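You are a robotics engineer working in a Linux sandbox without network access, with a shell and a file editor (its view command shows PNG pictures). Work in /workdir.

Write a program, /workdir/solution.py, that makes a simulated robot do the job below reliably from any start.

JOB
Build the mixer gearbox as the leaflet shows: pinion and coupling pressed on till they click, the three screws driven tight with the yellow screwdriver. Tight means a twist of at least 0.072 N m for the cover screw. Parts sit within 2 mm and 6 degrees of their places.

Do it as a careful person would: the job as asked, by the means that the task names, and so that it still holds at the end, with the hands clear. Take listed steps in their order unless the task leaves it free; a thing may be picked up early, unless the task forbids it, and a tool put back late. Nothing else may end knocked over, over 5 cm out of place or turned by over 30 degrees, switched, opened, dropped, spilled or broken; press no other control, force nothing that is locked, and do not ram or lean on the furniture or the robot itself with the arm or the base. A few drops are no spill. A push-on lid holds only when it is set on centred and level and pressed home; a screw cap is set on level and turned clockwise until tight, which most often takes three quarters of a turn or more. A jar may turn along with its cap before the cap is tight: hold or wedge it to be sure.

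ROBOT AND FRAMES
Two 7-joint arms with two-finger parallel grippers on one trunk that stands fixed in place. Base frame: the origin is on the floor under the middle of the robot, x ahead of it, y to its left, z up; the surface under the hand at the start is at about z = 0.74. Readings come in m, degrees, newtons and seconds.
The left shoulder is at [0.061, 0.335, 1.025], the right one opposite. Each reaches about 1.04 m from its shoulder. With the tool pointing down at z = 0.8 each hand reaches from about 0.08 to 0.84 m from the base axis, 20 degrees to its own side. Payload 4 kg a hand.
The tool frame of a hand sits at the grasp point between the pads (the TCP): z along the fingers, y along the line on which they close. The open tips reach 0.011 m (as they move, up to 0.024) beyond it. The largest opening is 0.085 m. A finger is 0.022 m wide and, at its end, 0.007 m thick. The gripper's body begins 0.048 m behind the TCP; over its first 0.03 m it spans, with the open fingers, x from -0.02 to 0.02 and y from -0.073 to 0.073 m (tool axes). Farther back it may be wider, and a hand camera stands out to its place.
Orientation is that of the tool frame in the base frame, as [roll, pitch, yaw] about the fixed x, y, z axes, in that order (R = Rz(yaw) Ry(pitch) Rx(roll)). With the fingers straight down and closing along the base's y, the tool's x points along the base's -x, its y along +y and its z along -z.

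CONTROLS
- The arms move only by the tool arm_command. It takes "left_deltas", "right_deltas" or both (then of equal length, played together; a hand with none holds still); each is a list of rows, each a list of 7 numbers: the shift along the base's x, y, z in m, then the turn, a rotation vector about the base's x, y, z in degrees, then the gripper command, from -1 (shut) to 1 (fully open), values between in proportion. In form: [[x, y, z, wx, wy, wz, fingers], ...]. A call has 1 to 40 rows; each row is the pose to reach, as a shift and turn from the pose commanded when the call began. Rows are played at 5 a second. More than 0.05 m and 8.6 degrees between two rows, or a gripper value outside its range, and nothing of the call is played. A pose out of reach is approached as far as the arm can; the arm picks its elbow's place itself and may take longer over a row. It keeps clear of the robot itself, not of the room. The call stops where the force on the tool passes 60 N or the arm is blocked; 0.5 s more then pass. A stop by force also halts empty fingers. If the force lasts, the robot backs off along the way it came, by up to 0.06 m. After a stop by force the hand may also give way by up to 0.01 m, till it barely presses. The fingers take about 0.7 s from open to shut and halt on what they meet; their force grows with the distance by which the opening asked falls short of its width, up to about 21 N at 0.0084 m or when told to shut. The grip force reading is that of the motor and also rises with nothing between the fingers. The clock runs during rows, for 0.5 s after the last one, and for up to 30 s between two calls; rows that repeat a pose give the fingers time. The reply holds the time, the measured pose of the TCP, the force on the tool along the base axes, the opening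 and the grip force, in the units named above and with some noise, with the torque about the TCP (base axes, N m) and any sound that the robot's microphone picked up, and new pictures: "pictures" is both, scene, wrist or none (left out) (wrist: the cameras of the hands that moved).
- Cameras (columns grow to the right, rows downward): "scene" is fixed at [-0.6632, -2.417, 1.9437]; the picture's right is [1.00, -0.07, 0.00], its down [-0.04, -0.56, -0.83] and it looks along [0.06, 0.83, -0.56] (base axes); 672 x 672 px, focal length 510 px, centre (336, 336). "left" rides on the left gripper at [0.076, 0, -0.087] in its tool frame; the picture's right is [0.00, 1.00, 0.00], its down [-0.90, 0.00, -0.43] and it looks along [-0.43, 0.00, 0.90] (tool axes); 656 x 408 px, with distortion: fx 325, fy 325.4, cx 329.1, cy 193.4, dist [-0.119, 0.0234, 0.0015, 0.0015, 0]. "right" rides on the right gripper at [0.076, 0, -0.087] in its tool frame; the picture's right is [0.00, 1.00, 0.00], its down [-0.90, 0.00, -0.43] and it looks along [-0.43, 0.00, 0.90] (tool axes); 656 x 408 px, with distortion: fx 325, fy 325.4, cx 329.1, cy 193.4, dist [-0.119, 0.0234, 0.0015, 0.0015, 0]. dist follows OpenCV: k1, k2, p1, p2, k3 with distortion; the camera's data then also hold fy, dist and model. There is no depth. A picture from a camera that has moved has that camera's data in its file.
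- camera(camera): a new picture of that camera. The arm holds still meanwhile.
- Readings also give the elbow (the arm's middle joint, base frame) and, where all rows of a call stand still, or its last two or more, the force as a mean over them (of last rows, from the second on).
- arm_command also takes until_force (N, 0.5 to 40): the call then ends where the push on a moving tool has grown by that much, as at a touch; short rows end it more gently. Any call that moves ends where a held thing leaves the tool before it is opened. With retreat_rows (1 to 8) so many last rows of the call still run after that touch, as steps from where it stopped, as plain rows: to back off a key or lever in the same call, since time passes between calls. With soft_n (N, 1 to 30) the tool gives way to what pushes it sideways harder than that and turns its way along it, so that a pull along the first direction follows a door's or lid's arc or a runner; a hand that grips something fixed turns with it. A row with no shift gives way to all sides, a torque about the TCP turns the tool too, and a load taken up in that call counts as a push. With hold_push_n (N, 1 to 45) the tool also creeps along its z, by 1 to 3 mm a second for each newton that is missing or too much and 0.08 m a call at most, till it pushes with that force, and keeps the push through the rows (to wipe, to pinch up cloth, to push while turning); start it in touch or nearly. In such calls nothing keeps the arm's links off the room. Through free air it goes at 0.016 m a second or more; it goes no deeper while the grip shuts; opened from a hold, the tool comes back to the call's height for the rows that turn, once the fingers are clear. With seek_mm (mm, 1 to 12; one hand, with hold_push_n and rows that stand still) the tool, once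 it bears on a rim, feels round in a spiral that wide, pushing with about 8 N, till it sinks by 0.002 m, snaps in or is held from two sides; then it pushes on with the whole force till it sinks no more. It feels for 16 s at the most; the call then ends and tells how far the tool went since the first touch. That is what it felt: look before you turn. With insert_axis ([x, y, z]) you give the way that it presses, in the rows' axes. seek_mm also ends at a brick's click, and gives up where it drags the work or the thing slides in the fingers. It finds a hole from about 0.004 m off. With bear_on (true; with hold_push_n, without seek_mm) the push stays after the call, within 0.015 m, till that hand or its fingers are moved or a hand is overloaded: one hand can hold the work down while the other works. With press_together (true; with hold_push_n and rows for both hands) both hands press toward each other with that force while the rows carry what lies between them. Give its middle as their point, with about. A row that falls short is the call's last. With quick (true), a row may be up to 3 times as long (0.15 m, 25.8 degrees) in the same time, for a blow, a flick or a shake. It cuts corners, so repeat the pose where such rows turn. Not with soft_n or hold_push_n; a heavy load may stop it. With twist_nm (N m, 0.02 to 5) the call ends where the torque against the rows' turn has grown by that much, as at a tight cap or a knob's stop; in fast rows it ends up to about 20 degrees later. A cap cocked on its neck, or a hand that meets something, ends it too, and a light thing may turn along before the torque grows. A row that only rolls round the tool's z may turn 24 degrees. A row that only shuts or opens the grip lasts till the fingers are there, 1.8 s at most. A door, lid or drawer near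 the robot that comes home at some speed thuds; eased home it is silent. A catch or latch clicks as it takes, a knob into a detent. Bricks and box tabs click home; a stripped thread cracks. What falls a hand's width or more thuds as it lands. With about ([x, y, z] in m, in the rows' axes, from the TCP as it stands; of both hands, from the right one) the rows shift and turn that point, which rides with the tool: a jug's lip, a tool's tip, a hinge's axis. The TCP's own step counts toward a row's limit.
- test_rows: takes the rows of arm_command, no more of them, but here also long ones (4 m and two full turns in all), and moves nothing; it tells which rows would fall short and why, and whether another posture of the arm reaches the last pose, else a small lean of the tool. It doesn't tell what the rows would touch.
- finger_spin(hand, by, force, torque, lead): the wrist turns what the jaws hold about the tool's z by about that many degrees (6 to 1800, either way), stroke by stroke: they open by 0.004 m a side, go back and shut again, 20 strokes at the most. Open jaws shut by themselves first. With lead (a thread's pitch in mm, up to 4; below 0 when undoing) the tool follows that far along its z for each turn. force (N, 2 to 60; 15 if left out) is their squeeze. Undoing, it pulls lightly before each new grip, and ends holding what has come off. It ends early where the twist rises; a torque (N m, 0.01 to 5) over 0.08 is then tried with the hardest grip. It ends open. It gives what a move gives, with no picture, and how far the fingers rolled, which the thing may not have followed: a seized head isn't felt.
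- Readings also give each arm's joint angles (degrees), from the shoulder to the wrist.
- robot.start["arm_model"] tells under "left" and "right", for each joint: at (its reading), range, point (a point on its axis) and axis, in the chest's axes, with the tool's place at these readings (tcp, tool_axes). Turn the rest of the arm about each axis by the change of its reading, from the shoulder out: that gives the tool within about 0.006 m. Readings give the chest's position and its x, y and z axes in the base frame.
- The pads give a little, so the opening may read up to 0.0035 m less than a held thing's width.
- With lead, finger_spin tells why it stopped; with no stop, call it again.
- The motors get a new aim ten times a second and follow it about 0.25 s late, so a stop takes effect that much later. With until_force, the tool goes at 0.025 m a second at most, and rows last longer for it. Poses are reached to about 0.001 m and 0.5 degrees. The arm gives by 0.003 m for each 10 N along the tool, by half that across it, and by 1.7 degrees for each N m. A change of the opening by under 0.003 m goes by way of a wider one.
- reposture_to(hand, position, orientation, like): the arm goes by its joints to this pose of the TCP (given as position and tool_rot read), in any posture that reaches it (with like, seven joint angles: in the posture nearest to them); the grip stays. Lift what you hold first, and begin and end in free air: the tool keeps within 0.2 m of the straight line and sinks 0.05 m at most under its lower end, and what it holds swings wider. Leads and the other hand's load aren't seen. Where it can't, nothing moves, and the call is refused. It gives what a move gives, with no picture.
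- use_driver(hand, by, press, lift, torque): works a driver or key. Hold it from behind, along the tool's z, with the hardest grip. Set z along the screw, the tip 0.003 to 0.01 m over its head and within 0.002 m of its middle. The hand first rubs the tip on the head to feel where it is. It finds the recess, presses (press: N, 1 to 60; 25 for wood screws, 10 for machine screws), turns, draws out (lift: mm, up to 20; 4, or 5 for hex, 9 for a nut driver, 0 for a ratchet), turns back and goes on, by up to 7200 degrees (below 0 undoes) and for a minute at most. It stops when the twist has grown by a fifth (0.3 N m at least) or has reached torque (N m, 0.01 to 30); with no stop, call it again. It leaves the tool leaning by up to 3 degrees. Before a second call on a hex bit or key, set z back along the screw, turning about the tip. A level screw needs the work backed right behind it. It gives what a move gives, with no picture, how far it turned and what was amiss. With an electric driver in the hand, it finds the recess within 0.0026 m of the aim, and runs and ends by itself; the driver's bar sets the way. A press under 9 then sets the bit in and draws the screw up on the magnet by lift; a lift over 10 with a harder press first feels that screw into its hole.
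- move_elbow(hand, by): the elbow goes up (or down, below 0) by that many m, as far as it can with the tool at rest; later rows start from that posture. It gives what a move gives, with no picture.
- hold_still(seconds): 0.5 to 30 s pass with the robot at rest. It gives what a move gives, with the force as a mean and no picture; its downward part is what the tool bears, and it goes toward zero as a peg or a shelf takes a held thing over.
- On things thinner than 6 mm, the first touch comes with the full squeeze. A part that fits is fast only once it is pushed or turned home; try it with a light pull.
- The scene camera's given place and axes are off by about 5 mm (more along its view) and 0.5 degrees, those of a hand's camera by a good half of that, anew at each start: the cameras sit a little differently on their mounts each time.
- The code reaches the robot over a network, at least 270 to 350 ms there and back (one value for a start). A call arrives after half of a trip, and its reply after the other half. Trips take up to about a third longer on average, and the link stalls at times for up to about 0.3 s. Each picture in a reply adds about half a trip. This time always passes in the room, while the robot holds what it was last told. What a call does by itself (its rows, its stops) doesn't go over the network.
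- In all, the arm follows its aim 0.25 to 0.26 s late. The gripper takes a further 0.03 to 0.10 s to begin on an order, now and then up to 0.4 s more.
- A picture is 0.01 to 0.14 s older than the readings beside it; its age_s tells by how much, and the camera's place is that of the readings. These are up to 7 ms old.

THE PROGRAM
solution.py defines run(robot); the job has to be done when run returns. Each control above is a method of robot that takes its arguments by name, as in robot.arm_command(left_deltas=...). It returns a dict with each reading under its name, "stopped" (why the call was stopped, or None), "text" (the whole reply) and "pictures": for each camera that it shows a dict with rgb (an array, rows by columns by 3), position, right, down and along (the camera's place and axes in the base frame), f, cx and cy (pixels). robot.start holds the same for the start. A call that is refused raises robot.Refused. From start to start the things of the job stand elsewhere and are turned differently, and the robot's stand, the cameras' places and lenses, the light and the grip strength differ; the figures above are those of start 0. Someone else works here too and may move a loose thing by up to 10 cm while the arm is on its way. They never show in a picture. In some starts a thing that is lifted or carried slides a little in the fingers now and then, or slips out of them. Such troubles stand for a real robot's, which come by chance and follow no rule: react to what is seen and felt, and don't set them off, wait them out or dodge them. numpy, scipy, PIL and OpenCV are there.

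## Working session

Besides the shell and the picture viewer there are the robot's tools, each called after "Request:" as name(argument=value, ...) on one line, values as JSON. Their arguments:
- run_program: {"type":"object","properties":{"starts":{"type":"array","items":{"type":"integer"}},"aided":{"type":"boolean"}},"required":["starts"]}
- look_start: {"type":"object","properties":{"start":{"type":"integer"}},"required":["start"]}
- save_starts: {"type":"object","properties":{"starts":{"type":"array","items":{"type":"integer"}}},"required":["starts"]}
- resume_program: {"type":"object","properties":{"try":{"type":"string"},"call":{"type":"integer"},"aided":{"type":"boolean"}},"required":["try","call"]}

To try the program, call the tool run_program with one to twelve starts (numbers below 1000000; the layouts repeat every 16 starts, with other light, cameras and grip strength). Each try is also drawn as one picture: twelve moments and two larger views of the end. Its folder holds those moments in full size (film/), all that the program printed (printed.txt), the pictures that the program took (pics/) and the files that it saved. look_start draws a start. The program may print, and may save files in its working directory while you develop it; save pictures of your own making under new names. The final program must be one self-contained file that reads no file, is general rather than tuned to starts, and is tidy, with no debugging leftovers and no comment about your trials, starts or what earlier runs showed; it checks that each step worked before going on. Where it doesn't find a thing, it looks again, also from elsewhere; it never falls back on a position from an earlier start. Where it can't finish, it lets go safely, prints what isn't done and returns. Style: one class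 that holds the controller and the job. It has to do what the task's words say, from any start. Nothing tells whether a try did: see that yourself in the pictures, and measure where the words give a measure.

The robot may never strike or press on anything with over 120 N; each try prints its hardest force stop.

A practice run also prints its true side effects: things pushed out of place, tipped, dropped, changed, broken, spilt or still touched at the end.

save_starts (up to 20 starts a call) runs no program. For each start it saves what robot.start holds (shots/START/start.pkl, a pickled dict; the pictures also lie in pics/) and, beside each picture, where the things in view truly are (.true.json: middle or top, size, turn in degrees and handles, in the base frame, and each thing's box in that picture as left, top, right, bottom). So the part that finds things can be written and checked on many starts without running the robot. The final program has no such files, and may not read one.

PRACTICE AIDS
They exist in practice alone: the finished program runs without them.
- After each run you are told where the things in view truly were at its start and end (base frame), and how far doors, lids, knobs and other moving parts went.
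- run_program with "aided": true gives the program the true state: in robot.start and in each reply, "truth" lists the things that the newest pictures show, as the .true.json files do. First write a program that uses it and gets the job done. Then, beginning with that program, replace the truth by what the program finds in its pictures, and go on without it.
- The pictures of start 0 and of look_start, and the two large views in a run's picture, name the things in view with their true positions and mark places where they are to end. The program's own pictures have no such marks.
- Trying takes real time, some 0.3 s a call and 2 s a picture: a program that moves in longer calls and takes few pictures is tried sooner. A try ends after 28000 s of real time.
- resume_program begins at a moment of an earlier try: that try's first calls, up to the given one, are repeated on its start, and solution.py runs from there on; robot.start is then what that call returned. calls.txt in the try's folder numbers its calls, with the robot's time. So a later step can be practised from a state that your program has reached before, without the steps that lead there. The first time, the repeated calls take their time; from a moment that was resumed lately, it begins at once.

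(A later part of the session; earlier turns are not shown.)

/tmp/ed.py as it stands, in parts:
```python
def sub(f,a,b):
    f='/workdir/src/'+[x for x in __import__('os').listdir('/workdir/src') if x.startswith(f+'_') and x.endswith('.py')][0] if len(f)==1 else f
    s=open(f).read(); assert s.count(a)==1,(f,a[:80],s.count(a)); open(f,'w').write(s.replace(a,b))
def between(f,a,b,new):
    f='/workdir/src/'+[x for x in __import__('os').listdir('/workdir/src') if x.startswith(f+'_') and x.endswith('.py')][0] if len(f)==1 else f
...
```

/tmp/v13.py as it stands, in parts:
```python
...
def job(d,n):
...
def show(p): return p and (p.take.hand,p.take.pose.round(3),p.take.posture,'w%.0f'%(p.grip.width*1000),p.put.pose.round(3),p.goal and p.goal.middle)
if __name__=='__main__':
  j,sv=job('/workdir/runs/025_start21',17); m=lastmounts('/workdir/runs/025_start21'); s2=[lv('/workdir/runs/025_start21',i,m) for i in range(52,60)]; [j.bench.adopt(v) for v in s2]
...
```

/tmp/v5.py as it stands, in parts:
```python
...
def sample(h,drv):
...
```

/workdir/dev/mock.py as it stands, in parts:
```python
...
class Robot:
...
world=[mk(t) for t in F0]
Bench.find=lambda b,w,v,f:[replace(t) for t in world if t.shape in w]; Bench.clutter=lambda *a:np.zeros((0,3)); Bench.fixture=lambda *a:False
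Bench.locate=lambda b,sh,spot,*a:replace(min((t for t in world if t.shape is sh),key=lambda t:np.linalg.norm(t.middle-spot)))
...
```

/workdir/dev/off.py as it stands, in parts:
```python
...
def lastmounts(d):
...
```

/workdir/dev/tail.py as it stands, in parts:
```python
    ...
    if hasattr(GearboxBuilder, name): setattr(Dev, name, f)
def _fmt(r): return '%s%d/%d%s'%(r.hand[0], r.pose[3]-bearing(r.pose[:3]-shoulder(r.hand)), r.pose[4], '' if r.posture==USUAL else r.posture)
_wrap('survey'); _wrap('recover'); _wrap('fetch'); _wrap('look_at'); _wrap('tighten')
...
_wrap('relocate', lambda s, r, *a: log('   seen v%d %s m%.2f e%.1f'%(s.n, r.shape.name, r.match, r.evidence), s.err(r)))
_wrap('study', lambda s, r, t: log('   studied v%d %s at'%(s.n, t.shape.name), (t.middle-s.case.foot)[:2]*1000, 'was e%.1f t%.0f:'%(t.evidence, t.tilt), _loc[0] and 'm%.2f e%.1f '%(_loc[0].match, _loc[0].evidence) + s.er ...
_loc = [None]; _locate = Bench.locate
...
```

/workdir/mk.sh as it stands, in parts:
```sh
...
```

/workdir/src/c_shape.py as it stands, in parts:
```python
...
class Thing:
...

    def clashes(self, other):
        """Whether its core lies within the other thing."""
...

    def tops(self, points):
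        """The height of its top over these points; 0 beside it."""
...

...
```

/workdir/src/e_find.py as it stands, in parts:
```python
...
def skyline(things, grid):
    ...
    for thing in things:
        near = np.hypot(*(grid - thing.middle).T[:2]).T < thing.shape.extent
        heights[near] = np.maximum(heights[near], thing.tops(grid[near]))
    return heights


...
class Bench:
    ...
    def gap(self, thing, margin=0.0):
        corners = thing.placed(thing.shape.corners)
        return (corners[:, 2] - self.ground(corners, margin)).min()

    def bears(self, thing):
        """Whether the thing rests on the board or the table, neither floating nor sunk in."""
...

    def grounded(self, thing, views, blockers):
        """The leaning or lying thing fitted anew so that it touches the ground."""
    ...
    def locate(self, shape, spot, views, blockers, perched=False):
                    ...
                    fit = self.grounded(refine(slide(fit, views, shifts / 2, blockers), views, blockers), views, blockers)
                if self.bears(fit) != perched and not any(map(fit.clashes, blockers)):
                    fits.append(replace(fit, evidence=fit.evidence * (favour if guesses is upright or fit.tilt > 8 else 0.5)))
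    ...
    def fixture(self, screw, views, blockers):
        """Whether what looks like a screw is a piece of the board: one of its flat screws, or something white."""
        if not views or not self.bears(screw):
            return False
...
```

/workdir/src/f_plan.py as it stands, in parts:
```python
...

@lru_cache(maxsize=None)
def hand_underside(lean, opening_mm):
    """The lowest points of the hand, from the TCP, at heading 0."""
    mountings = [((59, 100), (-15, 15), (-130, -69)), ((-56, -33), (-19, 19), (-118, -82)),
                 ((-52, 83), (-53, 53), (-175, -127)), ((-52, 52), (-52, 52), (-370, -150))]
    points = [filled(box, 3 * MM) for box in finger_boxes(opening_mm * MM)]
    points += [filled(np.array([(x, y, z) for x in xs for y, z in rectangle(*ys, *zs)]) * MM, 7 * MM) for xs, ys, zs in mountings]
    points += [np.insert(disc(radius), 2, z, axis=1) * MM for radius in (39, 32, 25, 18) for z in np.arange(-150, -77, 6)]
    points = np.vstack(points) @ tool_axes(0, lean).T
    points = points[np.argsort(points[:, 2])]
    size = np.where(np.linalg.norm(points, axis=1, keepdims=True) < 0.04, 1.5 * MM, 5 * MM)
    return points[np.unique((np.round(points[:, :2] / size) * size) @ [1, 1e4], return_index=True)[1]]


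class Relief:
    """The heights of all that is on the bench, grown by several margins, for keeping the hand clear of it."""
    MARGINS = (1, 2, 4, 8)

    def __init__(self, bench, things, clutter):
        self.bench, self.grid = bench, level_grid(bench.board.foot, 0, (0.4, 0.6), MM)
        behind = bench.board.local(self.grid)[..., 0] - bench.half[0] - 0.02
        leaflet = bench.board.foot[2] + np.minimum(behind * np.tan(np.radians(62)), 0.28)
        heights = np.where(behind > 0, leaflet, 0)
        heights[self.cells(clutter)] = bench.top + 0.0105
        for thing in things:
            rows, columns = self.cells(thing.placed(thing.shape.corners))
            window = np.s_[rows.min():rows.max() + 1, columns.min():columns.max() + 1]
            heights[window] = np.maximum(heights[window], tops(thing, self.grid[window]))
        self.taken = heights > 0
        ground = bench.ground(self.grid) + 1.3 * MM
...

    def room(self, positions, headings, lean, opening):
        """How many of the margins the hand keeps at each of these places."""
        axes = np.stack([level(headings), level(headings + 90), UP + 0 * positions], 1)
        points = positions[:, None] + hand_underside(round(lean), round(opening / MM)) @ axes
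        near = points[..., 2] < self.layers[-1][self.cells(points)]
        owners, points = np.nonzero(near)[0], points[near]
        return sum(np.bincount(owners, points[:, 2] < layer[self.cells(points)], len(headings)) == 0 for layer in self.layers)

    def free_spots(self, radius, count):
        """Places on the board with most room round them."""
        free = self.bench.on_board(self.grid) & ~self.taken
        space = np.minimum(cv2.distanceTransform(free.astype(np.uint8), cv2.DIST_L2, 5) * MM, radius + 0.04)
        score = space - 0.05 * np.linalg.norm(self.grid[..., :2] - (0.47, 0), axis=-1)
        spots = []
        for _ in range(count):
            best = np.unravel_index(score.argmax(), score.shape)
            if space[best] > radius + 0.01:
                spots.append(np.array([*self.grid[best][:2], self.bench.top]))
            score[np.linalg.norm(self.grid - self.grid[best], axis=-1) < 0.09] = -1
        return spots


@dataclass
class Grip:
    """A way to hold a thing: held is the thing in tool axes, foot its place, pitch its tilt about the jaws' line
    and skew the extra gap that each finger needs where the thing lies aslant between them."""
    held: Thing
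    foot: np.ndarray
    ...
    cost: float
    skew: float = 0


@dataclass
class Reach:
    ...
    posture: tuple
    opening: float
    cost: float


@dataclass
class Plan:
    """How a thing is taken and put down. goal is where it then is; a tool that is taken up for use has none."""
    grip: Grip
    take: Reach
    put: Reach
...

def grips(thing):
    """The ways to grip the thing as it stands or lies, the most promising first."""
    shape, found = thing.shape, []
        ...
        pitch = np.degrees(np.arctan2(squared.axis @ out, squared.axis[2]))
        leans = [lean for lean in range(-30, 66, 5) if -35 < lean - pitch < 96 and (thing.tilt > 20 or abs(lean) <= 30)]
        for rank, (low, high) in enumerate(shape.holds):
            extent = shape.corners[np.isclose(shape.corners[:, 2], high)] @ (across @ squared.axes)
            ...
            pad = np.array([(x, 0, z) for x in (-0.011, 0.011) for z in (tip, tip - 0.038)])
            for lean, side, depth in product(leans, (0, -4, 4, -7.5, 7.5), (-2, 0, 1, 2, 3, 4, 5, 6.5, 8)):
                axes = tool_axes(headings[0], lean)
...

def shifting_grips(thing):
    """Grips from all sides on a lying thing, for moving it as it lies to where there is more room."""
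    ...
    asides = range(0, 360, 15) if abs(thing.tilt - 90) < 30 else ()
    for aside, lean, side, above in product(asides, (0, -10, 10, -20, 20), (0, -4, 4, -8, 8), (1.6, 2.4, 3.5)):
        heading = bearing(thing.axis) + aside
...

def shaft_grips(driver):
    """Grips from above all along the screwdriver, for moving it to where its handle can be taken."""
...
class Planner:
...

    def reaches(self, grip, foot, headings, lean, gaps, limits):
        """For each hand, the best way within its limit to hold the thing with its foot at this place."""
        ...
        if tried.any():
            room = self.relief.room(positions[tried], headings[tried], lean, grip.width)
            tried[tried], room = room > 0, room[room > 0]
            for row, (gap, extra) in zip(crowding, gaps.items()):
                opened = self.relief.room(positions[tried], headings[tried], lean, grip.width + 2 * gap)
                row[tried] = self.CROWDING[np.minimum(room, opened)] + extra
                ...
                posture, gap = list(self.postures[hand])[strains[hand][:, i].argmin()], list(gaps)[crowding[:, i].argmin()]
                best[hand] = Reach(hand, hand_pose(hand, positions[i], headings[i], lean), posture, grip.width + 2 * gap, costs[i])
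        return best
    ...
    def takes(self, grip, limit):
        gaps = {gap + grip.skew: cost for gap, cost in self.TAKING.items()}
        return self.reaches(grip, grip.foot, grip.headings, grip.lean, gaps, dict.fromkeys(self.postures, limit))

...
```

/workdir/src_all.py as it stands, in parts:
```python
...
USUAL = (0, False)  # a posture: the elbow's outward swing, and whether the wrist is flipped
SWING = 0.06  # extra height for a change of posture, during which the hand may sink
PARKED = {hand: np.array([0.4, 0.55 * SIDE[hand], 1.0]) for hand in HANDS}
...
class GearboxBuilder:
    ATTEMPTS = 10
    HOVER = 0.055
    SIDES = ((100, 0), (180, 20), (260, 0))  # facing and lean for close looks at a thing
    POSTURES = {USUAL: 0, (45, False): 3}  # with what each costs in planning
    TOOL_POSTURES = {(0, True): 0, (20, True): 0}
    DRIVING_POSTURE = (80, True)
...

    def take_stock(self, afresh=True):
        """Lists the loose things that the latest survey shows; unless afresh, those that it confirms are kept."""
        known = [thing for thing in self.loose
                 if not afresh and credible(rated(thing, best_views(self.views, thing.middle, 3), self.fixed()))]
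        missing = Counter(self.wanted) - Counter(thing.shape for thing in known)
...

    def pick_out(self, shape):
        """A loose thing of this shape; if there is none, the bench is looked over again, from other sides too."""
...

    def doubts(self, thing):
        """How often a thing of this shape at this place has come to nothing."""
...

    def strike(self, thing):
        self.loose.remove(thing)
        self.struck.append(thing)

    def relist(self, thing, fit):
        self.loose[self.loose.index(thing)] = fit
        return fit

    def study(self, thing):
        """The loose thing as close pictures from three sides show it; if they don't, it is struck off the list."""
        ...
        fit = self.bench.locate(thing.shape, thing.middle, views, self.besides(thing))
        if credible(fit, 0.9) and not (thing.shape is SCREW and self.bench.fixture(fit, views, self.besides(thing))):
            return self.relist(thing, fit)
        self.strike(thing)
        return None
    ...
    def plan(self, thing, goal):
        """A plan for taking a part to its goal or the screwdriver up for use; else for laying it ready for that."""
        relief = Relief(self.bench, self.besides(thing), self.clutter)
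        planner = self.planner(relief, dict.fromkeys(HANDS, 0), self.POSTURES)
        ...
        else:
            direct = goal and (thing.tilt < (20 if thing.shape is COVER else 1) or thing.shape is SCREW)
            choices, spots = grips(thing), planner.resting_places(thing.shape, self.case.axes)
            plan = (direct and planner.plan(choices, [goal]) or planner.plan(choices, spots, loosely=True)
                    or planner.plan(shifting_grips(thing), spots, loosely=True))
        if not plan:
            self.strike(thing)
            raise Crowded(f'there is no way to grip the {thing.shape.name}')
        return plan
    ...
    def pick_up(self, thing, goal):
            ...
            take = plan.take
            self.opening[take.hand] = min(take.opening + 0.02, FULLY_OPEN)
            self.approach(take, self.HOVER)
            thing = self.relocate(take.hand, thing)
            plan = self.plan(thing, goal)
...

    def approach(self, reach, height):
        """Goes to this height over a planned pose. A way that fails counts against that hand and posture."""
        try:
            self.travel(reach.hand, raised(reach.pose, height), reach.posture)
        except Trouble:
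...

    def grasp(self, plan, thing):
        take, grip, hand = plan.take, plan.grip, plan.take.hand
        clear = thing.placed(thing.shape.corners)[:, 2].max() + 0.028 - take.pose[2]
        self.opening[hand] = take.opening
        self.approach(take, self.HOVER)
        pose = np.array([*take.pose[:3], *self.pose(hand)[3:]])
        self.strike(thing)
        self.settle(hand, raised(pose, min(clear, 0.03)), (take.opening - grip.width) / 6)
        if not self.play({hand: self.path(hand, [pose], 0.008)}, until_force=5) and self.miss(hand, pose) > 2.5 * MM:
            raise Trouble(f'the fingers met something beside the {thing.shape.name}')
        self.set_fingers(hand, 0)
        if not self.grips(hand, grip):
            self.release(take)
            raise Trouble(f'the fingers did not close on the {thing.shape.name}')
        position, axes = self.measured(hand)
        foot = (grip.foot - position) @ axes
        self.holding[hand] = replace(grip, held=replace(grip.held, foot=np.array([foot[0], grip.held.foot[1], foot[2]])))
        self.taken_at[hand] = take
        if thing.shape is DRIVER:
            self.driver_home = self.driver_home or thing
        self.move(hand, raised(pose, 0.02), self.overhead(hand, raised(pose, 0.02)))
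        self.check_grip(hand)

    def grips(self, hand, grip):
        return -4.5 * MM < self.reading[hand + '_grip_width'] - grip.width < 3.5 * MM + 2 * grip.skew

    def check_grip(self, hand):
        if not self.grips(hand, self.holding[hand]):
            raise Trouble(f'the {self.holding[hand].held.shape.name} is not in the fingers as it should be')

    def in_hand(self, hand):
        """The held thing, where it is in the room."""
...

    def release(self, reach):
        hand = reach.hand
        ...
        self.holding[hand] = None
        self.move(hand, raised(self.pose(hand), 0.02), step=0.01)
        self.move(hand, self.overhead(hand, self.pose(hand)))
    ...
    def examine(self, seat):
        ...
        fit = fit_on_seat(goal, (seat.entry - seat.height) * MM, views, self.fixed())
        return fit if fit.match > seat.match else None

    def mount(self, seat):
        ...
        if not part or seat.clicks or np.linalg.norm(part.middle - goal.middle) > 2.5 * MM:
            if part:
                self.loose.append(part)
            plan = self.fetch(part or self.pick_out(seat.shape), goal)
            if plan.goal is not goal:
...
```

```bash
cd /workdir; cat > /tmp/e2.py <<'E'
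exec(open('/tmp/ed.py').read())
between('f',"@lru_cache(maxsize=None)\ndef hand_underside","class Relief:",'''@lru_cache(maxsize=None)
def hand_points(opening_mm):
    """Points all through the hand, in tool axes."""
    mountings = [((59, 100), (-15, 15), (-130, -69)), ((-56, -33), (-19, 19), (-118, -82)),
                 ((-52, 83), (-53, 53), (-175, -127)), ((-52, 52), (-52, 52), (-370, -150))]
    points = [filled(box, 3 * MM) for box in finger_boxes(opening_mm * MM)]
    points += [filled(np.array([(x, y, z) for x in xs for y, z in rectangle(*ys, *zs)]) * MM, 7 * MM) for xs, ys, zs in mountings]
    points += [np.insert(disc(radius), 2, z, axis=1) * MM for radius in (39, 32, 25, 18) for z in np.arange(-150, -77, 6)]
    return np.vstack(points)


@lru_cache(maxsize=None)
def hand_underside(lean, opening_mm):
    """The lowest points of the hand, from the TCP, at heading 0."""
    points = hand_points(opening_mm) @ tool_axes(0, lean).T
    points = points[np.argsort(points[:, 2])]
    size = np.where(np.linalg.norm(points, axis=1, keepdims=True) < 0.04, 1.5 * MM, 5 * MM)
    return points[np.unique((np.round(points[:, :2] / size) * size) @ [1, 1e4], return_index=True)[1]]


def spread(points, positions, headings):
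    """Points that are given for heading 0, at each of these positions and headings."""
    return positions[:, None] + points @ np.stack([level(headings), level(headings + 90), UP + 0 * positions], 1)


''')
sub('f','''        self.bench, self.grid = bench, level_grid(bench.board.foot, 0, (0.4, 0.6), MM)
''','''        self.bench, self.things, self.clutter = bench, things, clutter
        self.grid = level_grid(bench.board.foot, 0, (0.4, 0.6), MM)
''')
between('f',"        heights = np.where(behind > 0, leaflet, 0)","        self.taken = heights > 0",'''        heights = np.where(behind > 0, leaflet, 0)
        heights[self.cells(clutter)] = bench.top + 0.0105
        heights = np.maximum(heights, skyline(things, self.grid))
''')
between('f',"    def room(self, positions","    def free_spots",'''    def room(self, positions, headings, lean, opening):
        """How many of the margins the hand keeps at each of these places, coming from above."""
        points = spread(hand_underside(round(lean), round(opening / MM)), positions, headings)
        near = points[..., 2] < self.layers[-1][self.cells(points)]
        owners, points = np.nonzero(near)[0], points[near]
        return sum(np.bincount(owners, points[:, 2] < layer[self.cells(points)], len(headings)) == 0 for layer in self.layers)

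    @cached_property
    def below(self):
        """The relief without the case's plate and all that is on it."""
        things = [replace(thing, shape=UNDERCARRIAGE) if thing.shape is CASE else thing for thing in self.things]
        return Relief(self.bench, [thing for thing in things if thing.middle[2] < self.bench.top + PLATE_BOTTOM * MM], self.clutter)

    def room_below(self, positions, headings, lean, opening):
        """The same for a hand that comes in along its fingers and may reach under the plate."""
        outside = positions - SLANT * HOVER * tool_axes(headings, lean)[..., 2]
        room = np.minimum(self.below.room(positions, headings, lean, opening), self.room(outside, headings, lean, opening))
        points = hand_points(round(opening / MM))
        points = spread(points[points[:, 2] > -0.18] @ tool_axes(0, lean).T, positions[room > 0], headings[room > 0])
        high = points[..., 2] > self.bench.top + (PLATE_BOTTOM - 4) * MM
        room[room > 0] *= ~(high & (points[..., 2] < self.layers[2][self.cells(points)])).any(1)
        return room

''')
sub('f','''    """A way to hold a thing: held is the thing in tool axes, foot its place, pitch its tilt about the jaws' line
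    and skew the extra gap that each finger needs where the thing lies aslant between them."""''','''    """A way to hold a thing: held is the thing in tool axes, foot its place, pitch its tilt about the jaws' line
    and skew the extra gap that each finger needs where the thing lies askew between them. For a slanting grip the
    hand comes along its fingers instead of from above."""''')
sub('f',"    skew: float = 0\n","    skew: float = 0\n    slanting: bool = False\n")
sub('f','''    opening: float
    cost: float

''','''    opening: float
    cost: float
    slanting: bool = False

    def backed(self, by):
        """The pose drawn back along the way by which the hand comes."""
        return self.pose + [*by * (-SLANT * tool_axes(*self.pose[3:])[:, 2] if self.slanting else UP), 0, 0]

''')
sub('f','''def grips(thing):
''','''def grips(thing, leans=None):
''')
sub('f',"        leans = [lean for lean in range(-30, 66, 5) if -35 < lean - pitch < 96 and (thing.tilt > 20 or abs(lean) <= 30)]\n",
"        fitting = [lean for lean in leans or range(-30, 66 if thing.tilt > 20 else 31, 5) if -35 < lean - pitch < 96]\n")
sub('f',"for lean, side, depth in product(leans, (0, -4","for lean, side, depth in product(fitting, (0, -4")
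sub('f',"def shifting_grips(thing):","def shifting_grips(thing, leans=(0, -10, 10, -20, 20)):")
sub('f',"product(asides, (0, -10, 10, -20, 20), (0,","product(asides, leans, (0,")
sub('f','''def shaft_grips(driver):''','''def slanting_grips(thing):
    """Grips for drawing a thing out from beside or under the case."""
    leans = range(25, 66, 10)
    return [replace(grip, slanting=True) for grip in sorted(grips(thing, leans) + shifting_grips(thing, leans), key=lambda grip: grip.cost)]


def shaft_grips(driver):''')
sub('f',"def reaches(self, grip, foot, headings, lean, gaps, limits):","def reaches(self, grip, foot, headings, lean, gaps, limits, slanting=False):")
sub('f','''            room = self.relief.room(positions[tried], headings[tried], lean, grip.width)
''','''            room_for = self.relief.room_below if slanting else self.relief.room
            room = room_for(positions[tried], headings[tried], lean, grip.width)
''')
sub('f',"opened = self.relief.room(positions[tried]","opened = room_for(positions[tried]")
sub('f',"                best[hand] = Reach(hand, hand_pose(hand, positions[i], headings[i], lean), posture, grip.width + 2 * gap, costs[i])",
"                pose = hand_pose(hand, positions[i], headings[i], lean)\n                best[hand] = Reach(hand, pose, posture, grip.width + 2 * gap, costs[i], slanting)")
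sub('f',"gaps, dict.fromkeys(self.postures, limit))","gaps, dict.fromkeys(self.postures, limit), grip.slanting)")
sub('a',"SWING = 0.06","HOVER = 0.055  # how high over a thing the hand stops for a last look\nSLANT = 1.3  # how much longer that way is when the hand comes in along its fingers\nSWING = 0.06")

# ---- job
sub('g',"    HOVER = 0.055\n","")
sub('g','''    SIDES = ((100, 0), (180, 20), (260, 0))  # facing and lean for close looks at a thing
''','''    SIDES = ((100, 0), (180, 20), (260, 0))  # facing and lean for close looks at a thing
    LOW_SIDES = ((45, -40), (315, -40), (110, -30), (250, -30), (80, -40), (280, -40), (180, -30))  # for looks under the plate
''')
sub('g',"credible(rated(thing, best_views(self.views, thing.middle, 3), self.fixed()))]","credible(rated(thing, best_views(self.views, thing.middle, self.fixed()), self.fixed()))]")
between('g',"    def pick_out(self, shape):","    def doubts(",'''    def listed(self, shape):
        return [thing for thing in self.loose if thing.shape is shape and (credible(thing) or self.doubts(thing) < 2)]

    def search_case(self, shape):
        """Looks for a thing of this shape from close by the case: beside it, under it and on top of anything."""
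        hand = nearer_hand(self.case.foot)
        self.opening[hand] = FULLY_OPEN
        views = self.views + [self.look_at(hand, self.case.placed(POST_TOP * MM * UP), 0.2, *side) for side in self.SIDES]
        for pose in sorted(self.vantages(hand, self.case.placed(0.015 * UP), 0.27, self.LOW_SIDES), key=lambda pose: -pose[3]):
            self.travel(hand, pose)
            views.append(self.look(hand))
        for perched in (False, True):
            self.loose += self.bench.find([shape], views, self.fixed() + list(filter(credible, self.loose)), perched)

    def pick_out(self, shape):
        """A loose thing of this shape; if there is none, the bench is looked over again, from other sides too."""
        for turned_by in (None, 0, 30, -30, 55, -55)[self.stale:]:
            if turned_by is not None:
                self.views = self.survey(self.bench.board.foot + BOARD.height * UP, turned_by)
                self.take_stock(afresh=turned_by != 0)
            if turned_by in (0, 55) and sum(map(credible, self.listed(shape))) < self.wanted.count(shape):
                self.search_case(shape)
            for thing in sorted(self.listed(shape), key=lambda thing: (not credible(thing), self.doubts(thing), -thing.evidence)):
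                plain = credible(thing) if shape in (COVER, DRIVER) else thing.tilt < 1 and credible(thing, 1.25)
                found = thing if plain and not self.bench.perched(thing) else self.study(thing)
                if found:
                    return found
        raise Missing(f'the {shape.name} was not found')

''')
between('g',"    def study(self, thing):","        if credible(fit, 0.9)",'''    def vantages(self, hand, target, distance, sides):
        """The poses within reach for looks at the target from these sides, each raised until the open hand is clear."""
        relief, lifts = Relief(self.bench, self.fixed() + self.loose, self.clutter), np.arange(0, 0.25, 0.01)
        for side in sides:
            pose = viewpoint(hand, target, distance, *side, floor=0)
            room = relief.room(raised(pose, lifts - 0.01)[:, :3], pose[3] + 0 * lifts, pose[4], FULLY_OPEN)
            pose = raised(pose, lifts[room.argmax()])
            if min(ease(hand, pose), ease(hand, self.overhead(hand, pose))) > -3:
                yield pose

    def study(self, thing):
        """The loose thing as close pictures from three sides show it; if they don't, it is struck off the list."""
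        def hidden(pose):
            eye, corners = pose[:3] + tool_axes(*pose[3:]) @ CAMERA_PLACE, thing.placed(thing.shape.corners)
            return max(0.2, np.any([other.hides(corners, eye) for other in self.fixed()], axis=0).mean())

        hand, distance, views = nearer_hand(thing.middle), 0.15 + 2 * thing.shape.extent, []
        self.opening[hand] = FULLY_OPEN
        poses = [*self.vantages(hand, thing.middle, distance, self.SIDES),
                 *self.vantages(hand, thing.middle, distance + 0.04, self.LOW_SIDES)]
        for pose in sorted(poses, key=hidden)[:3]:
            self.travel(hand, pose)
            views.append(self.look(hand))
        fit = self.bench.locate(thing.shape, thing.middle, views, self.besides(thing), self.bench.perched(thing))
''')
sub('e','''    def grounded(self''','''    def perched(self, thing):
        return self.gap(thing, 3 * MM) > 4 * MM

    def grounded(self''')
sub('e',"if self.bears(fit) != perched and not","if (self.perched(fit) if perched else self.bears(fit)) and not")
sub('e',"if not views or not self.bears(screw):","if not views or self.perched(screw):")
between('g',"            direct = goal and","        if not plan:",'''            direct = goal and (thing.tilt < (20 if thing.shape is COVER else 1) or thing.shape is SCREW)
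            roofed = not self.bench.perched(thing) and covers(self.case, thing.placed(thing.shape.corners), 1 * MM).any()
            choices, spots = grips(thing), planner.resting_places(thing.shape, self.case.axes)
            plan = not roofed and (direct and planner.plan(choices, [goal]) or planner.plan(choices, spots, loosely=True)
                                   or planner.plan(shifting_grips(thing), spots, loosely=True))
            plan = plan or planner.plan(slanting_grips(thing), spots, loosely=True)
''')
sub('g',"            self.approach(take, self.HOVER)\n            thing","            self.approach(take, HOVER)\n            thing")
sub('g','''"""Goes to this height over a planned pose. A way''','''"""Goes to this distance before a planned pose. A way''')
sub('g',"def approach(self, reach, height):","def approach(self, reach, distance):")
sub('g',"self.travel(reach.hand, raised(reach.pose, height), reach.posture)","self.travel(reach.hand, reach.backed(distance), reach.posture)")
between('g',"    def grasp(self, plan, thing):","    def grips(self, hand",'''    def grasp(self, plan, thing):
        hand = plan.take.hand
        self.opening[hand] = plan.take.opening
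        self.approach(plan.take, HOVER)
        take = replace(plan.take, pose=np.array([*plan.take.pose[:3], *self.pose(hand)[3:]]))
        self.strike(thing)
        try:
            self.close_on(thing, take, plan.grip)
            self.taken_at[hand] = plan.put if take.slanting else plan.take
        finally:
            self.move(hand, take.backed(0.02), take.backed(HOVER))
        self.move(hand, self.overhead(hand, self.pose(hand)))
        self.check_grip(hand)

    def close_on(self, thing, take, grip):
        hand = take.hand
        clear = thing.placed(thing.shape.corners)[:, 2].max() + 0.028 - take.pose[2]
        self.settle(hand, take.backed(min(clear, 0.03)), (take.opening - grip.width) / 6)
        if not self.play({hand: self.path(hand, [take.pose], 0.008)}, until_force=5) and self.miss(hand, take.pose) > 2.5 * MM:
            raise Trouble(f'the fingers met something beside the {thing.shape.name}')
        self.set_fingers(hand, 0)
        if not self.grips(hand, grip):
            self.let_go(take)
            raise Trouble(f'the fingers did not close on the {thing.shape.name}')
        position, axes = self.measured(hand)
        foot = (grip.foot - position) @ axes
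        self.holding[hand] = replace(grip, held=replace(grip.held, foot=np.array([foot[0], grip.held.foot[1], foot[2]])))
        if thing.shape is DRIVER:
            self.driver_home = self.driver_home or thing

''')
between('g',"    def release(self, reach):","        self.move(hand, raised(self.pose(hand), 0.02), step=0.01)",'''    def let_go(self, reach):
        self.set_fingers(reach.hand, max(reach.opening, min(self.reading[reach.hand + '_grip_width'] + 5 * MM, FULLY_OPEN)))
        self.holding[reach.hand] = None

    def release(self, reach):
        hand = reach.hand
        self.let_go(reach)
''')
sub('g',"return fit if fit.match > seat.match else None","return fit if fit and fit.match > seat.match + 0.05 else None")
E
python /tmp/e2.py; ./mk.sh; grep -n "HOVER" src/*.py
```

```text
1994 solution.py
src/a_head.py:30:HOVER = 0.055  # how high over a thing the hand stops for a last look
src/f_plan.py:72:        outside = positions - SLANT * HOVER * tool_axes(headings, lean)[..., 2]
src/g_job.py:419:            self.approach(take, HOVER)
src/g_job.py:438:        self.approach(plan.take, HOVER)
src/g_job.py:445:            self.move(hand, take.backed(0.02), take.backed(HOVER))
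```

```bash
cd /workdir; cat > /tmp/e3.py <<'E'
exec(open('/tmp/ed.py').read())
between('c',"    def clashes(self, other):","    def tops(",'''    def core(self, share):
        """Its corners, drawn in towards the middle."""
        return self.middle + share * (self.placed(self.shape.corners) - self.middle)

    def clashes(self, other):
        return other.hides(self.core(0.5), self.core(0.55)).any()

''')
sub('g','''            eye, corners = pose[:3] + tool_axes(*pose[3:]) @ CAMERA_PLACE, thing.placed(thing.shape.corners)
            return max(0.2, np.any([other.hides(corners, eye) for other in self.fixed()], axis=0).mean())
''','''            eye = pose[:3] + tool_axes(*pose[3:]) @ CAMERA_PLACE
            return max(0.2, np.any([other.hides(thing.core(0.8), eye) for other in self.fixed()], axis=0).mean())
''')
sub('g','''            self.move(hand, take.backed(0.02), take.backed(HOVER))
''','''            if not self.play({hand: self.path(hand, [take.backed(0.02), take.backed(HOVER)])}):
                self.move(hand, take.backed(HOVER))
''')
sub('g',"            self.opening[take.hand] = min(take.opening + 0.02, FULLY_OPEN)\n","            self.opening[take.hand] = self.opening_for_look(take)\n")
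sub('g','''    def approach(self, reach, distance):''','''    def opening_for_look(self, take):
        """A wider opening than the grip needs, so that the fingers hide less, if there is room for it."""
        pose, wide = take.backed(HOVER)[None], min(take.opening + 0.02, FULLY_OPEN)
        return wide if self.relief().room(pose[:, :3], pose[:, 3], pose[0, 4], wide)[0] > 1 else take.opening

    def approach(self, reach, distance):''')
sub('g','''    def take_stock(''','''    def relief(self, without=None):
        return Relief(self.bench, self.besides(without), self.clutter)

    def take_stock(''')
sub('g',"relief, lifts = Relief(self.bench, self.fixed() + self.loose, self.clutter), np.arange","relief, lifts = self.relief(), np.arange")
sub('g',"relief = Relief(self.bench, self.besides(thing), self.clutter)","relief = self.relief(without=thing)")
sub('e','''        near = np.hypot(*(grid - thing.middle).T[:2]).T < thing.shape.extent
''','''        corners = thing.placed(thing.shape.corners)
        low, high = corners.min(0), corners.max(0)
        near = (grid[..., 0] > low[0]) & (grid[..., 0] < high[0]) & (grid[..., 1] > low[1]) & (grid[..., 1] < high[1])
''')
E
python /tmp/e3.py; ./mk.sh; for s in 32 33 34 36 37 38 39 40 44 45 47; do echo == $s; /tmp/L 026 $s | grep -E "DROP|!!|near case" | uniq | tail -8 | cut -c1-150; ls runs/026_start$s | grep '^v_' | tail -1; done
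```

```text
2007 solution.py
== 32
DROP black gear f0.45 [-32.5 156.7 155.7]
 !! mount #95 v23: dropped on purpose
 near case: long bush [ 94. -55.5 8.6] tilt 0
 near case: short bush [69. 27.5 4.6] tilt 0
DROP short bush f0.80 [ 14.9 -2.3 135.2]
 !! mount #167 v40: dropped on purpose
 near case: short bush [18. -1.5 77.6] tilt 0
 !! mount #199 v83: the short bush was not found
v_083_mount-survey.pkl
== 33
DROP screw f0.95 [ 27.1 -72.2 138.7]
 !! mount #293 v60: dropped on purpose
 !! fetch #305 v63: there is no way to grip the screw
 !! fetch #316 v66: there is no way to grip the screw
 !! fetch #327 v69: there is no way to grip the screw
 !! fetch #338 v72: there is no way to grip the screw
 !! fetch #349 v75: there is no way to grip the screw
 !! fetch #360 v78: there is no way to grip the screw
v_078_examine-look_at.pkl
== 34
 near case: short bush [ -70.6 -109.4 6. ] tilt 0
 near case: long bush [23.4 91.6 10. ] tilt 0
 near case: short bush [ -70.6 -109.4 6. ] tilt 0
 near case: long bush [23.4 91.6 10. ] tilt 0
 near case: short bush [ -70.6 -109.4 6. ] tilt 0
 near case: long bush [23.4 91.6 10. ] tilt 0
 near case: short bush [ -70.6 -109.4 6. ] tilt 0
 !! mount #197 v89: the long bush was not found
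v_089_mount-survey.pkl
== 36
 !! mount #158 v27: dropped on purpose
 near case: short bush [ -99.3 -107.7 4.6] tilt 0
DROP screw f0.95 [ -3.1 63.4 136.7]
 !! mount #258 v46: dropped on purpose
 near case: cover screw [ -3.3 62.3 105.6] tilt 0
 near case: cover screw [ -4.3 63.3 105.6] tilt 0
 near case: cover screw [ -4.3 62.3 105.6] tilt 0
 !! mount #479 v147: the screw was not found
v_147_mount-study.pkl
== 37
 near case: cover screw [ -8.8 -113.7 9.1] tilt 0
 near case: long bush [-35.8 -33.7 63.1] tilt 0
 near case: short bush [98.2 29.3 5.1] tilt 0
 near case: cover screw [ -8.8 -113.7 9.1] tilt 0
 near case: long bush [-35.8 -33.7 63.1] tilt 0
 near case: short bush [98.2 29.3 5.1] tilt 0
 near case: cover screw [ -8.8 -113.7 9.1] tilt 0
 !! mount #342 v135: the long bush was not found
v_135_mount-survey.pkl
== 38
 near case: cover screw [ 11.7 -116.6 8.6] tilt 0
 near case: brass pinion [-39.3 51.4 62.6] tilt 0
 near case: cover screw [ 11.7 -116.6 8.6] tilt 0
 near case: brass pinion [-39.3 51.4 62.6] tilt 0
 near case: cover screw [ 11.7 -116.6 8.6] tilt 0
 near case: brass pinion [-39.3 51.4 62.6] tilt 0
 near case: cover screw [ 11.7 -116.6 8.6] tilt 0
 !! mount #67 v61: the pinion was not found
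v_061_mount-survey.pkl
== 39
 near case: brass pinion [-83.8 113.1 9. ] tilt 0
 near case: cover screw [ -49.8 -112.9 9. ] tilt 0
 !! grasp #35 v17: the fingers did not close on the pinion
 near case: cover screw [ -49.8 -112.9 9. ] tilt 0
 !! mount #57 v57: the pinion was not found
v_057_mount-survey.pkl
== 40
 near case: drive coupling [-35.1 117.6 10.3] tilt 0
 near case: short bush [-34.1 -2.4 59.3] tilt 0
 near case: cover screw [ 94.9 -70.4 9.3] tilt 0
 near case: drive coupling [-35.1 117.6 10.3] tilt 0
 near case: short bush [-34.1 -2.4 59.3] tilt 0
 near case: cover screw [ 94.9 -70.4 9.3] tilt 0
 near case: drive coupling [-35.1 117.6 10.3] tilt 0
 !! mount #481 v170: the short bush was not found
v_170_mount-survey.pkl
== 44
 near case: cover screw [ 79. -46.8 9.1] tilt 0
 near case: long bush [-24. 93.2 9.1] tilt 0
 near case: cover screw [ 79. -46.8 9.1] tilt 0
 near case: long bush [-24. 93.2 9.1] tilt 0
 near case: cover screw [ 79. -46.8 9.1] tilt 0
 near case: long bush [-24. 93.2 9.1] tilt 0
 near case: cover screw [ 79. -46.8 9.1] tilt 0
 !! mount #300 v121: the long bush was not found
v_121_mount-survey.pkl
== 45
 near case: brass pinion [22.8 58.1 62.5] tilt 0
 near case: cover screw [95.8 64.1 8.5] tilt 0
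 near case: brass pinion [22.8 58.1 62.5] tilt 0
 near case: cover screw [95.8 64.1 8.5] tilt 0
 near case: brass pinion [22.8 58.1 62.5] tilt 0
 near case: cover screw [95.8 64.1 8.5] tilt 0
 near case: brass pinion [22.8 58.1 62.5] tilt 0
 !! mount #67 v61: the pinion was not found
v_061_mount-survey.pkl
== 47
 !! mount #496 v138: dropped on purpose
 near case: cover screw [ -5.1 109.5 3.4] tilt 80
 near case: cover screw [ 5.9 52.5 106.4] tilt 0
 !! grasp #569 v161: the fingers did not close on the screw
 near case: cover screw [-14.1 106.5 3.4] tilt 80
 near case: cover screw [ 7.9 41.5 100.4] tilt 80
 near case: cover screw [ 5.9 40.5 100.4] tilt 80
 !! mount #819 v273: the screw was not found
v_273_mount-study.pkl
```

```bash
cd /workdir; cat > /tmp/w3.py <<'E'
exec(open('/tmp/v13.py').read().split("if __name__")[0])
cv2.setNumThreads(1)
CASES={32:(SHORT_BUSH,(18,-1.5,77.6)),34:(LONG_BUSH,(23.4,91.6,10)),36:(SCREW,(-4,62.5,105.6)),37:(LONG_BUSH,(-35.8,-33.7,63.1)),38:(PINION,(-39.3,51.4,62.6)),39:(PINION,(-44,40,9)),40:(SHORT_BUSH,(-34.1,-2.4,59.3)),44:(LONG_BUSH,(-24,93.2,9.1)),45:(PINION,(22.8,58.1,62.5)),47:(SCREW,(6,41,100.4))}
for s in map(int,sys.argv[1:]):
    d=f'runs/026_start{s}'; shape,p=CASES[s]; m=lastmounts(d)
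    ns=[int(f.split('/v_')[1][:3]) for f in sorted(glob.glob(d+'/v_*survey.pkl'))][-40:-32]
    if s in (47,): ns=[int(f.split('/v_')[1][:3]) for f in sorted(glob.glob(d+'/v_*survey.pkl'))][-8:]
    j,sv=job(d,ns[0]); vs=[lv(d,n,m) for n in ns]; [j.bench.adopt(v) for v in vs]
    k=lv(d,ns[-1]+1) if glob.glob(f'{d}/v_{ns[-1]+1:03d}_*') else vs[-1]
    j.loose=[t for t in k.loose if t.shape is not shape and t.shape is not SCREW]
    true=j.case.foot+np.array(p)*MM
    for perched in (False,True):
        t0=time.time(); F=j.bench.find([shape],vs,j.fixed()+j.loose,perched)
        print(s,shape.name,'perched' if perched else 'ground','%.0fs'%(time.time()-t0),[('%s m%.2f e%.1f t%.0f'%(((f.middle-true)*1000).round(1),f.match,f.evidence,f.tilt)) for f in F],flush=True)
        for f in F:
            if np.linalg.norm(f.middle-true)<.004:
                j.loose.append(f); t0=time.time(); seat=[q for q in GEAR_TRAIN+SCREW_SEATS[::-1] if q.shape is shape][0]
                try: pl=j.plan(f,j.goal(seat)); print('    plan',show(pl),pl.take.slanting,'%.0fs'%(time.time()-t0)); j.loose.remove(f)
                except Crowded as e: print('    ',e,'%.0fs'%(time.time()-t0))
E
(python /tmp/w3.py 32 34 36 37 38 > /tmp/o1 2>&1 &  python /tmp/w3.py 39 40 44 45 47 > /tmp/o2 2>&1; wait); cat /tmp/o1 /tmp/o2 | cut -c1-420
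```

```text
32 short bush ground 1s []
32 short bush perched 3s ['[-0.2  0.7  0.4] m0.60 e8.7 t0']
    plan ('right', array([  0.665,   0.001,   0.855, 190.   ,   0.   ]), (0, False), 'w12', array([  0.643,  -0.017,   0.864, 110.   ,   0.   ]), array([ 0.64  , -0.0095,  0.8416])) False 6s
34 long bush ground 2s ['[-0.1  0.  -0.7] m0.62 e7.9 t0']
    plan ('left', array([  0.71 ,   0.055,   0.783, 100.   ,  25.   ]), (0, False), 'w12', array([  0.533,  -0.013,   0.783, 190.   ,  25.   ]), array([ 0.5471, -0.0106,  0.7622])) True 4s
34 long bush perched 2s ['[ 10.4 -18.7  47.9] m0.25 e2.3 t93']
36 screw ground 16s ['[  12.3 -330.8 -101.7] m0.33 e2.9 t88', '[  70.  -248.9 -102. ] m0.28 e2.8 t85', '[  12.9 -248.7 -101.4] m0.24 e2.3 t91']
36 screw perched 15s ['[ 0.3 -0.9 -0.3] m0.47 e6.1 t0', '[-19.5 -24.5   6.2] m0.35 e4.1 t97', '[2.9 7.1 3.5] m0.35 e4.0 t85', '[  38.7 -137.    -5. ] m0.34 e3.8 t81', '[ 13.8 -16.7   3.6] m0.32 e3.5 t90', '[   4.8 -114.3   10.9] m0.29 e3.2 t0', '[ -2.4 -41.2  -6.6] m0.31 e2.7 t81', '[-213.5   -8.8  -91.9] m0.28 e2.4 t99', '[ -1.7 -72.5  -6.5] m0.26 e2.4 t82', '[ -24.8 -148.    -1.8] m0.24 e2.3 t0']
    plan ('left', array([  0.587,   0.061,   0.888, 210.   ,   0.   ]), (0, False), 'w8', array([  0.556,  -0.07 ,   0.879, 180.   ,   0.   ]), array([ 0.5563, -0.0698,  0.851 ])) False 2s
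37 long bush ground 1s []
37 long bush perched 2s ['[-0.3  0.9  0.5] m0.75 e13.1 t0']
    plan ('left', array([  0.55 ,  -0.032,   0.837, 180.   ,   0.   ]), (0, False), 'w12', array([  0.586,   0.023,   0.856, 180.   ,   0.   ]), array([0.5899, 0.0227, 0.8366])) False 6s
38 pinion ground 3s []
38 pinion perched 2s ['[-0.9  0.5  0.7] m0.49 e9.8 t0']
    plan ('right', array([  0.649,  -0.048,   0.843, 180.   ,   0.   ]), (0, False), 'w12', array([  0.689,  -0.047,   0.845, 250.   ,   0.   ]), array([ 0.6894, -0.0474,  0.8194])) False 3s
39 pinion ground 2s ['[ 0.4  0.5 -0. ] m0.41 e7.4 t0']
    plan ('right', array([  0.535,   0.14 ,   0.789, 180.   ,  45.   ]), (0, False), 'w12', array([  0.683,   0.024,   0.789, 280.   ,  45.   ]), array([0.6809, 0.0349, 0.763 ])) True 3s
39 pinion perched 2s []
40 short bush ground 1s []
40 short bush perched 2s ['[-0.5 -0.4 -0.1] m0.66 e7.6 t0']
    plan ('left', array([  0.45 ,  -0.052,   0.835, 180.   ,   0.   ]), (0, False), 'w12', array([  0.486,  -0.062,   0.863, 220.   ,  -0.   ]), array([ 0.4891, -0.0596,  0.8409])) False 6s
44 long bush ground 3s ['[0.1 0.4 0.2] m0.63 e10.0 t0']
    plan ('left', array([ 0.618,  0.057,  0.783, 80.   , 25.   ]), (0, False), 'w12', array([  0.522,  -0.014,   0.783, 190.   ,  25.   ]), array([ 0.5355, -0.0116,  0.7632])) True 3s
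44 long bush perched 2s ['[  8.1 -15.2  49. ] m0.25 e2.5 t86']
45 pinion ground 1s []
45 pinion perched 1s ['[ 0.3 -0.1  0.1] m0.49 e9.7 t0']
    plan ('right', array([  0.613,  -0.041,   0.842, 180.   ,   0.   ]), (0, False), 'w12', array([  0.59 ,  -0.047,   0.845, 240.   ,   0.   ]), array([ 0.5901, -0.0471,  0.8195])) False 2s
47 screw ground 17s ['[  58.  -323.6  -97. ] m0.30 e3.1 t82', '[  28.1 -298.2  -95.5] m0.27 e2.9 t96', '[  47.8 -298.1  -95.6] m0.25 e2.6 t95', '[   2.4 -234.5  -96.2] m0.25 e2.5 t90']
47 screw perched 13s ['[-2.2 -0.7 -0. ] m0.43 e4.1 t81', '[  25.8 -113.6   13.1] m0.33 e4.0 t0', '[ 87.6  33.  -76.3] m0.44 e3.7 t97', '[-129.  -288.1  -73.8] m0.32 e3.5 t91', '[ 10.4 -57.1  10.6] m0.34 e2.9 t78', '[-133.3 -400.8  -87.3] m0.27 e2.9 t96', '[ -4.2 -91.8   6.8] m0.25 e2.6 t0', '[-22.6 -60.2  12.4] m0.24 e2.5 t92', '[-11.6 -53.9  -0.9] m0.28 e2.4 t85']
    plan ('right', array([  0.694,  -0.06 ,   0.877, 167.803,   0.   ]), (0, False), 'w18', array([  0.544,   0.016,   0.78 , 180.   ,   0.   ]), array([0.5445, 0.0244, 0.7622])) False 4s
```

```bash
cd /workdir; cat > /tmp/e4.py <<'E'
exec(open('/tmp/ed.py').read())
between('g',"    def listed(self, shape):","    def doubts(",'''    def search_case(self, shape):
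        """What may be a lost thing of this shape, after close looks at the case: beside it, under it or on top of anything."""
        hand = nearer_hand(self.case.foot)
        self.opening[hand] = FULLY_OPEN
        views = self.views + [self.look_at(hand, self.case.placed(POST_TOP * MM * UP), 0.2, *side) for side in self.SIDES]
        for pose in sorted(self.vantages(hand, self.case.placed(0.015 * UP), 0.27, self.LOW_SIDES), key=lambda pose: -pose[3]):
            self.travel(hand, pose)
            views.append(self.look(hand))
        self.loose = [thing for thing in self.loose if thing.shape is not shape or credible(thing)]
        self.loose += self.bench.find([shape], views, self.fixed() + self.loose)
        return strongest(self.bench.find([shape], views, self.fixed() + self.loose, perched=True), 3)

    def pick_out(self, shape):
        """A loose thing of this shape; if there is none, the bench is looked over again, from other sides too."""
        for turned_by in (None, 0, 30, -30, 55, -55)[self.stale:]:
            if turned_by is not None:
                self.views = self.survey(self.bench.board.foot + BOARD.height * UP, turned_by)
                self.take_stock(afresh=turned_by != 0)
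            lost = sum(thing.shape is shape and credible(thing) for thing in self.loose) < self.wanted.count(shape)
            perched = self.search_case(shape) if lost and turned_by in (0, 55) else []
            things = [thing for thing in self.loose + perched if thing.shape is shape and (credible(thing) or self.doubts(thing) < 2)]
            for thing in sorted(things, key=lambda thing: (not credible(thing), self.doubts(thing), -thing.evidence)):
                plain = credible(thing) if shape in (COVER, DRIVER) else thing.tilt < 1 and credible(thing, 1.25)
                found = thing if plain and not self.bench.perched(thing) else self.study(thing)
                if found:
                    return found
        raise Missing(f'the {shape.name} was not found')

''')
between('g',"    def strike(self, thing):","    def vantages(",'''    def strike(self, thing):
        self.loose = [other for other in self.loose if other is not thing]
        self.struck.append(thing)

    def relist(self, thing, fit):
        self.loose = [other for other in self.loose if other is not thing] + [fit]
        return fit

''')
sub('g','''            if part:
                self.loose.append(part)
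''','')
between('g',"        fit = self.bench.locate(thing.shape, thing.middle, views, self.besides(thing), self.bench","            return self.relist(thing, fit)\n        self.strike",'''        perched, others = self.bench.perched(thing), self.besides(thing)
        fit = self.bench.locate(thing.shape, thing.middle, views, others, perched)
        sure = credible(fit, 1.4 if perched and thing.shape is SCREW else 0.9)
        if sure and not (thing.shape is SCREW and self.bench.fixture(fit, views, others)):
''')
E
python /tmp/e4.py; cat > dev/x4.py <<'E'

# practice: deliberate drops near and on the case, and parts tucked under its plate; no driving
import random
Dev.ATTEMPTS = 8
_ALL = GEAR_TRAIN + SCREW_SEATS + [COUPLING_SEAT]
_EV = random.sample(_ALL, 4); _TUCKS = [q for q in _EV[:2] if q.shape not in (COVER, BLACK_GEAR)]; _DROPS = [q for q in _EV if q not in _TUCKS]
def _drop(s, hand, end, name):
    a = s.overhead(hand, s.pose(hand)); b = s.overhead(hand, end); b[3] = a[3] + wrap(b[3] - a[3]) if s.posture[hand] != USUAL else b[3]
    d = np.linalg.norm((b - a)[:2]); f = max(0, 1 - random.uniform(0.0, 0.075) / d)
    s.park(HANDS[hand == 'left']); s.move(hand, a, a + f * (b - a))
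    log('DROP', name, 'f%.2f'%f, (s.in_hand(hand).middle - s.case.foot) * 1000)
    s.set_fingers(hand, min(s.holding[hand].width + 0.012, FULLY_OPEN)); s.set_fingers(hand, 0); s.look(hand)
    raise Trouble('dropped on purpose')
_ins = Dev.insert
def _insert(s, put, seat):
    if seat in _DROPS:
        _DROPS.remove(seat); _drop(s, put.hand, put.pose, seat.shape.name)
    return _ins(s, put, seat)
Dev.insert = _insert
Dev.tighten = lambda s: True
Dev.return_driver = lambda s: True
class _Tucker(Planner):
    def reaches(s, grip, foot, headings, lean, gaps, limits, slanting=False):
        return Planner.reaches(s, grip, foot, headings, lean, gaps, limits, True)
_fet = Dev.fetch
def _fetch(s, thing, goal=None):
    seat = [q for q in _TUCKS if goal and np.allclose(s.goal(q).foot, goal.foot)]
    if seat and thing.tilt < 1:
        _TUCKS.remove(seat[0])
        for _ in range(6):
            depth = random.uniform(-0.008, 0.025)
            xy = random.choice([(random.uniform(-.03, .055), -.045 + depth), (random.uniform(-.03, .055), -.045 + depth), (.085 - depth, random.uniform(-.01, .01)), (random.uniform(-.03, .055), .045 - depth)])
            ghost = Thing(thing.shape, s.case.placed([*xy, 0]), s.case.axes)
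            if any(np.linalg.norm(o.middle - ghost.middle) < .04 for o in s.loose if o is not thing) or s.case.hides(ghost.core(1.1), ghost.core(1.15)).any(): continue
            pl = s.planner(s.relief(thing), dict.fromkeys(HANDS, 0), s.POSTURES); pl.__class__ = _Tucker
            plan = pl.plan(slanting_grips(thing), [ghost], loosely=True)
            if not plan: log('   no tuck at', (ghost.foot - s.case.foot) * 1000); continue
            s.grasp(plan, thing); put = plan.put; log('TUCK', thing.shape.name, (ghost.foot - s.case.foot) * 1000, _fmt(put))
            s.approach(put, HOVER); put.pose[3:] = s.pose(put.hand)[3:]
            s.play({put.hand: s.path(put.hand, [raised(put.pose, 0.002)], 0.008)}, until_force=3); s.lower(put.hand, 0.004); s.let_go(put); s.move(put.hand, put.backed(HOVER), step=.02)
            raise Trouble('tucked on purpose')
    return _fet(s, thing, goal)
Dev.fetch = _fetch
_ts = Dev.take_stock
def _take(s, *a, **k):
    _ts(s, *a, **k)
    for q in s.truth:
        if abs(q['centre'][0] - s.case.foot[0]) < .075 and abs(q['centre'][1] - s.case.foot[1]) < .11 and q['name'] not in ('gear case', 'green work board') and not any(np.linalg.norm(m.middle - q['centre']) < .003 for m in s.mounted):
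            log('   near case:', q['name'], (q['centre'] - s.case.foot) * 1000, 'tilt', q['tilt'])
Dev.take_stock = _take
E
cat >> dev/tail.py <<'E'
_wrap('search_case', lambda s, r, shape: log('   searched case v%d'%s.n, shape.name, [('%s m%.2f e%.1f t%.0f'%((t.middle-s.case.foot)*1000, t.match, t.evidence, t.tilt)) for t in r], 'ground', [('%s m%.2f e%.1f'%((t.middle-s.case.foot)*1000, t.match, t.evidence)) for t in s.loose if t.shape is shape]))
E
sed -i "s/'' if r.posture==USUAL else r.posture)/'' if r.posture==USUAL else r.posture) + (' SLANT' if r.slanting else '')/; s/(t.middle-s.case.foot)\[:2\]\*1000, 'was e/(t.middle-s.case.foot)*1000, 'was e/" dev/tail.py
sed -i "s/Bench.find=lambda b,w,v,f:/Bench.find=lambda b,w,v,f,perched=False:/" dev/mock.py
./mk.sh dev dev/x4.py; (python dev/mock.py 6 2>&1 | tail -5; grep -E "TUCK|DROP|!!|Trace|Error|SLANT|END|searched" /tmp/mock/log.txt | cut -c1-200) > /tmp/o1 & python dev/reg.py runs/025_start1[79] runs/025_start2[0-4] > /tmp/o2 2>&1; wait; cat /tmp/o1; cut -c1-400 /tmp/o2
```

```text
2146 solution.py
Trouble: the cover is not in the fingers as it should be.
Trouble: the screw is not in the fingers as it should be.
Trouble: dropped on purpose.
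Trouble: the screw is not in the fingers as it should be.
The gearbox is built.
   grasp l277/55 SLANT w 28.0/28.0 open 42 held [-11.6  -0.   25.6] plan [-11.6  -0.   25.6] q [  64   67    0   43   44  104 -127]
TUCK bearing [-34.8 -27.1   0. ] l218/54 SLANT
  !! mount #186 v38: tucked on purpose
  !! insert #206 v47: the bearing is not in the fingers as it should be
DROP cover f0.98 [  1.5  -6.8 137.4]
  !! mount #260 v62: dropped on purpose
  !! grasp #291 v74: the cover is not in the fingers as it should be
  !! grasp #321 v85: the screw is not in the fingers as it should be
   set down r257/34 SLANT [ 681.8 -197.6  783.8]
   grasp r267/45 SLANT w 8.2/8.2 open 17 held [-6.9 -0.  31.2] plan [-6.9 -0.  31.2] q [-11  64   0  40 -42  94 115]
DROP screw f0.00 [  11.  -116.3  138.2]
  !! mount #414 v108: dropped on purpose
  !! insert #443 v120: the screw is not in the fingers as it should be
025_start17 55s screw m0.44 e6.0 screw m0.50 e6.9 screw m0.41 e5.4
025_start19 66s screw m0.43 e5.5 screw m0.41 e5.2 screw m0.43 e5.8
025_start20 62s screw m0.50 e7.0 screw m0.47 e5.3 screw m0.44 e5.7
025_start21 56s screw m0.48 e6.3 screw m0.48 e6.3 screw m0.47 e6.4 FALSE screw [ 652. -184.  758.] m0.31 e3.2
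025_start22 68s screw m0.35 e3.9 screw m0.47 e6.3 MISSING cover screw [0.701, -0.216, 0.763]
025_start24 69s screw m0.42 e5.5 screw m0.34 e4.0 pinion m0.35 e6.1 screw m0.42 e5.5
```

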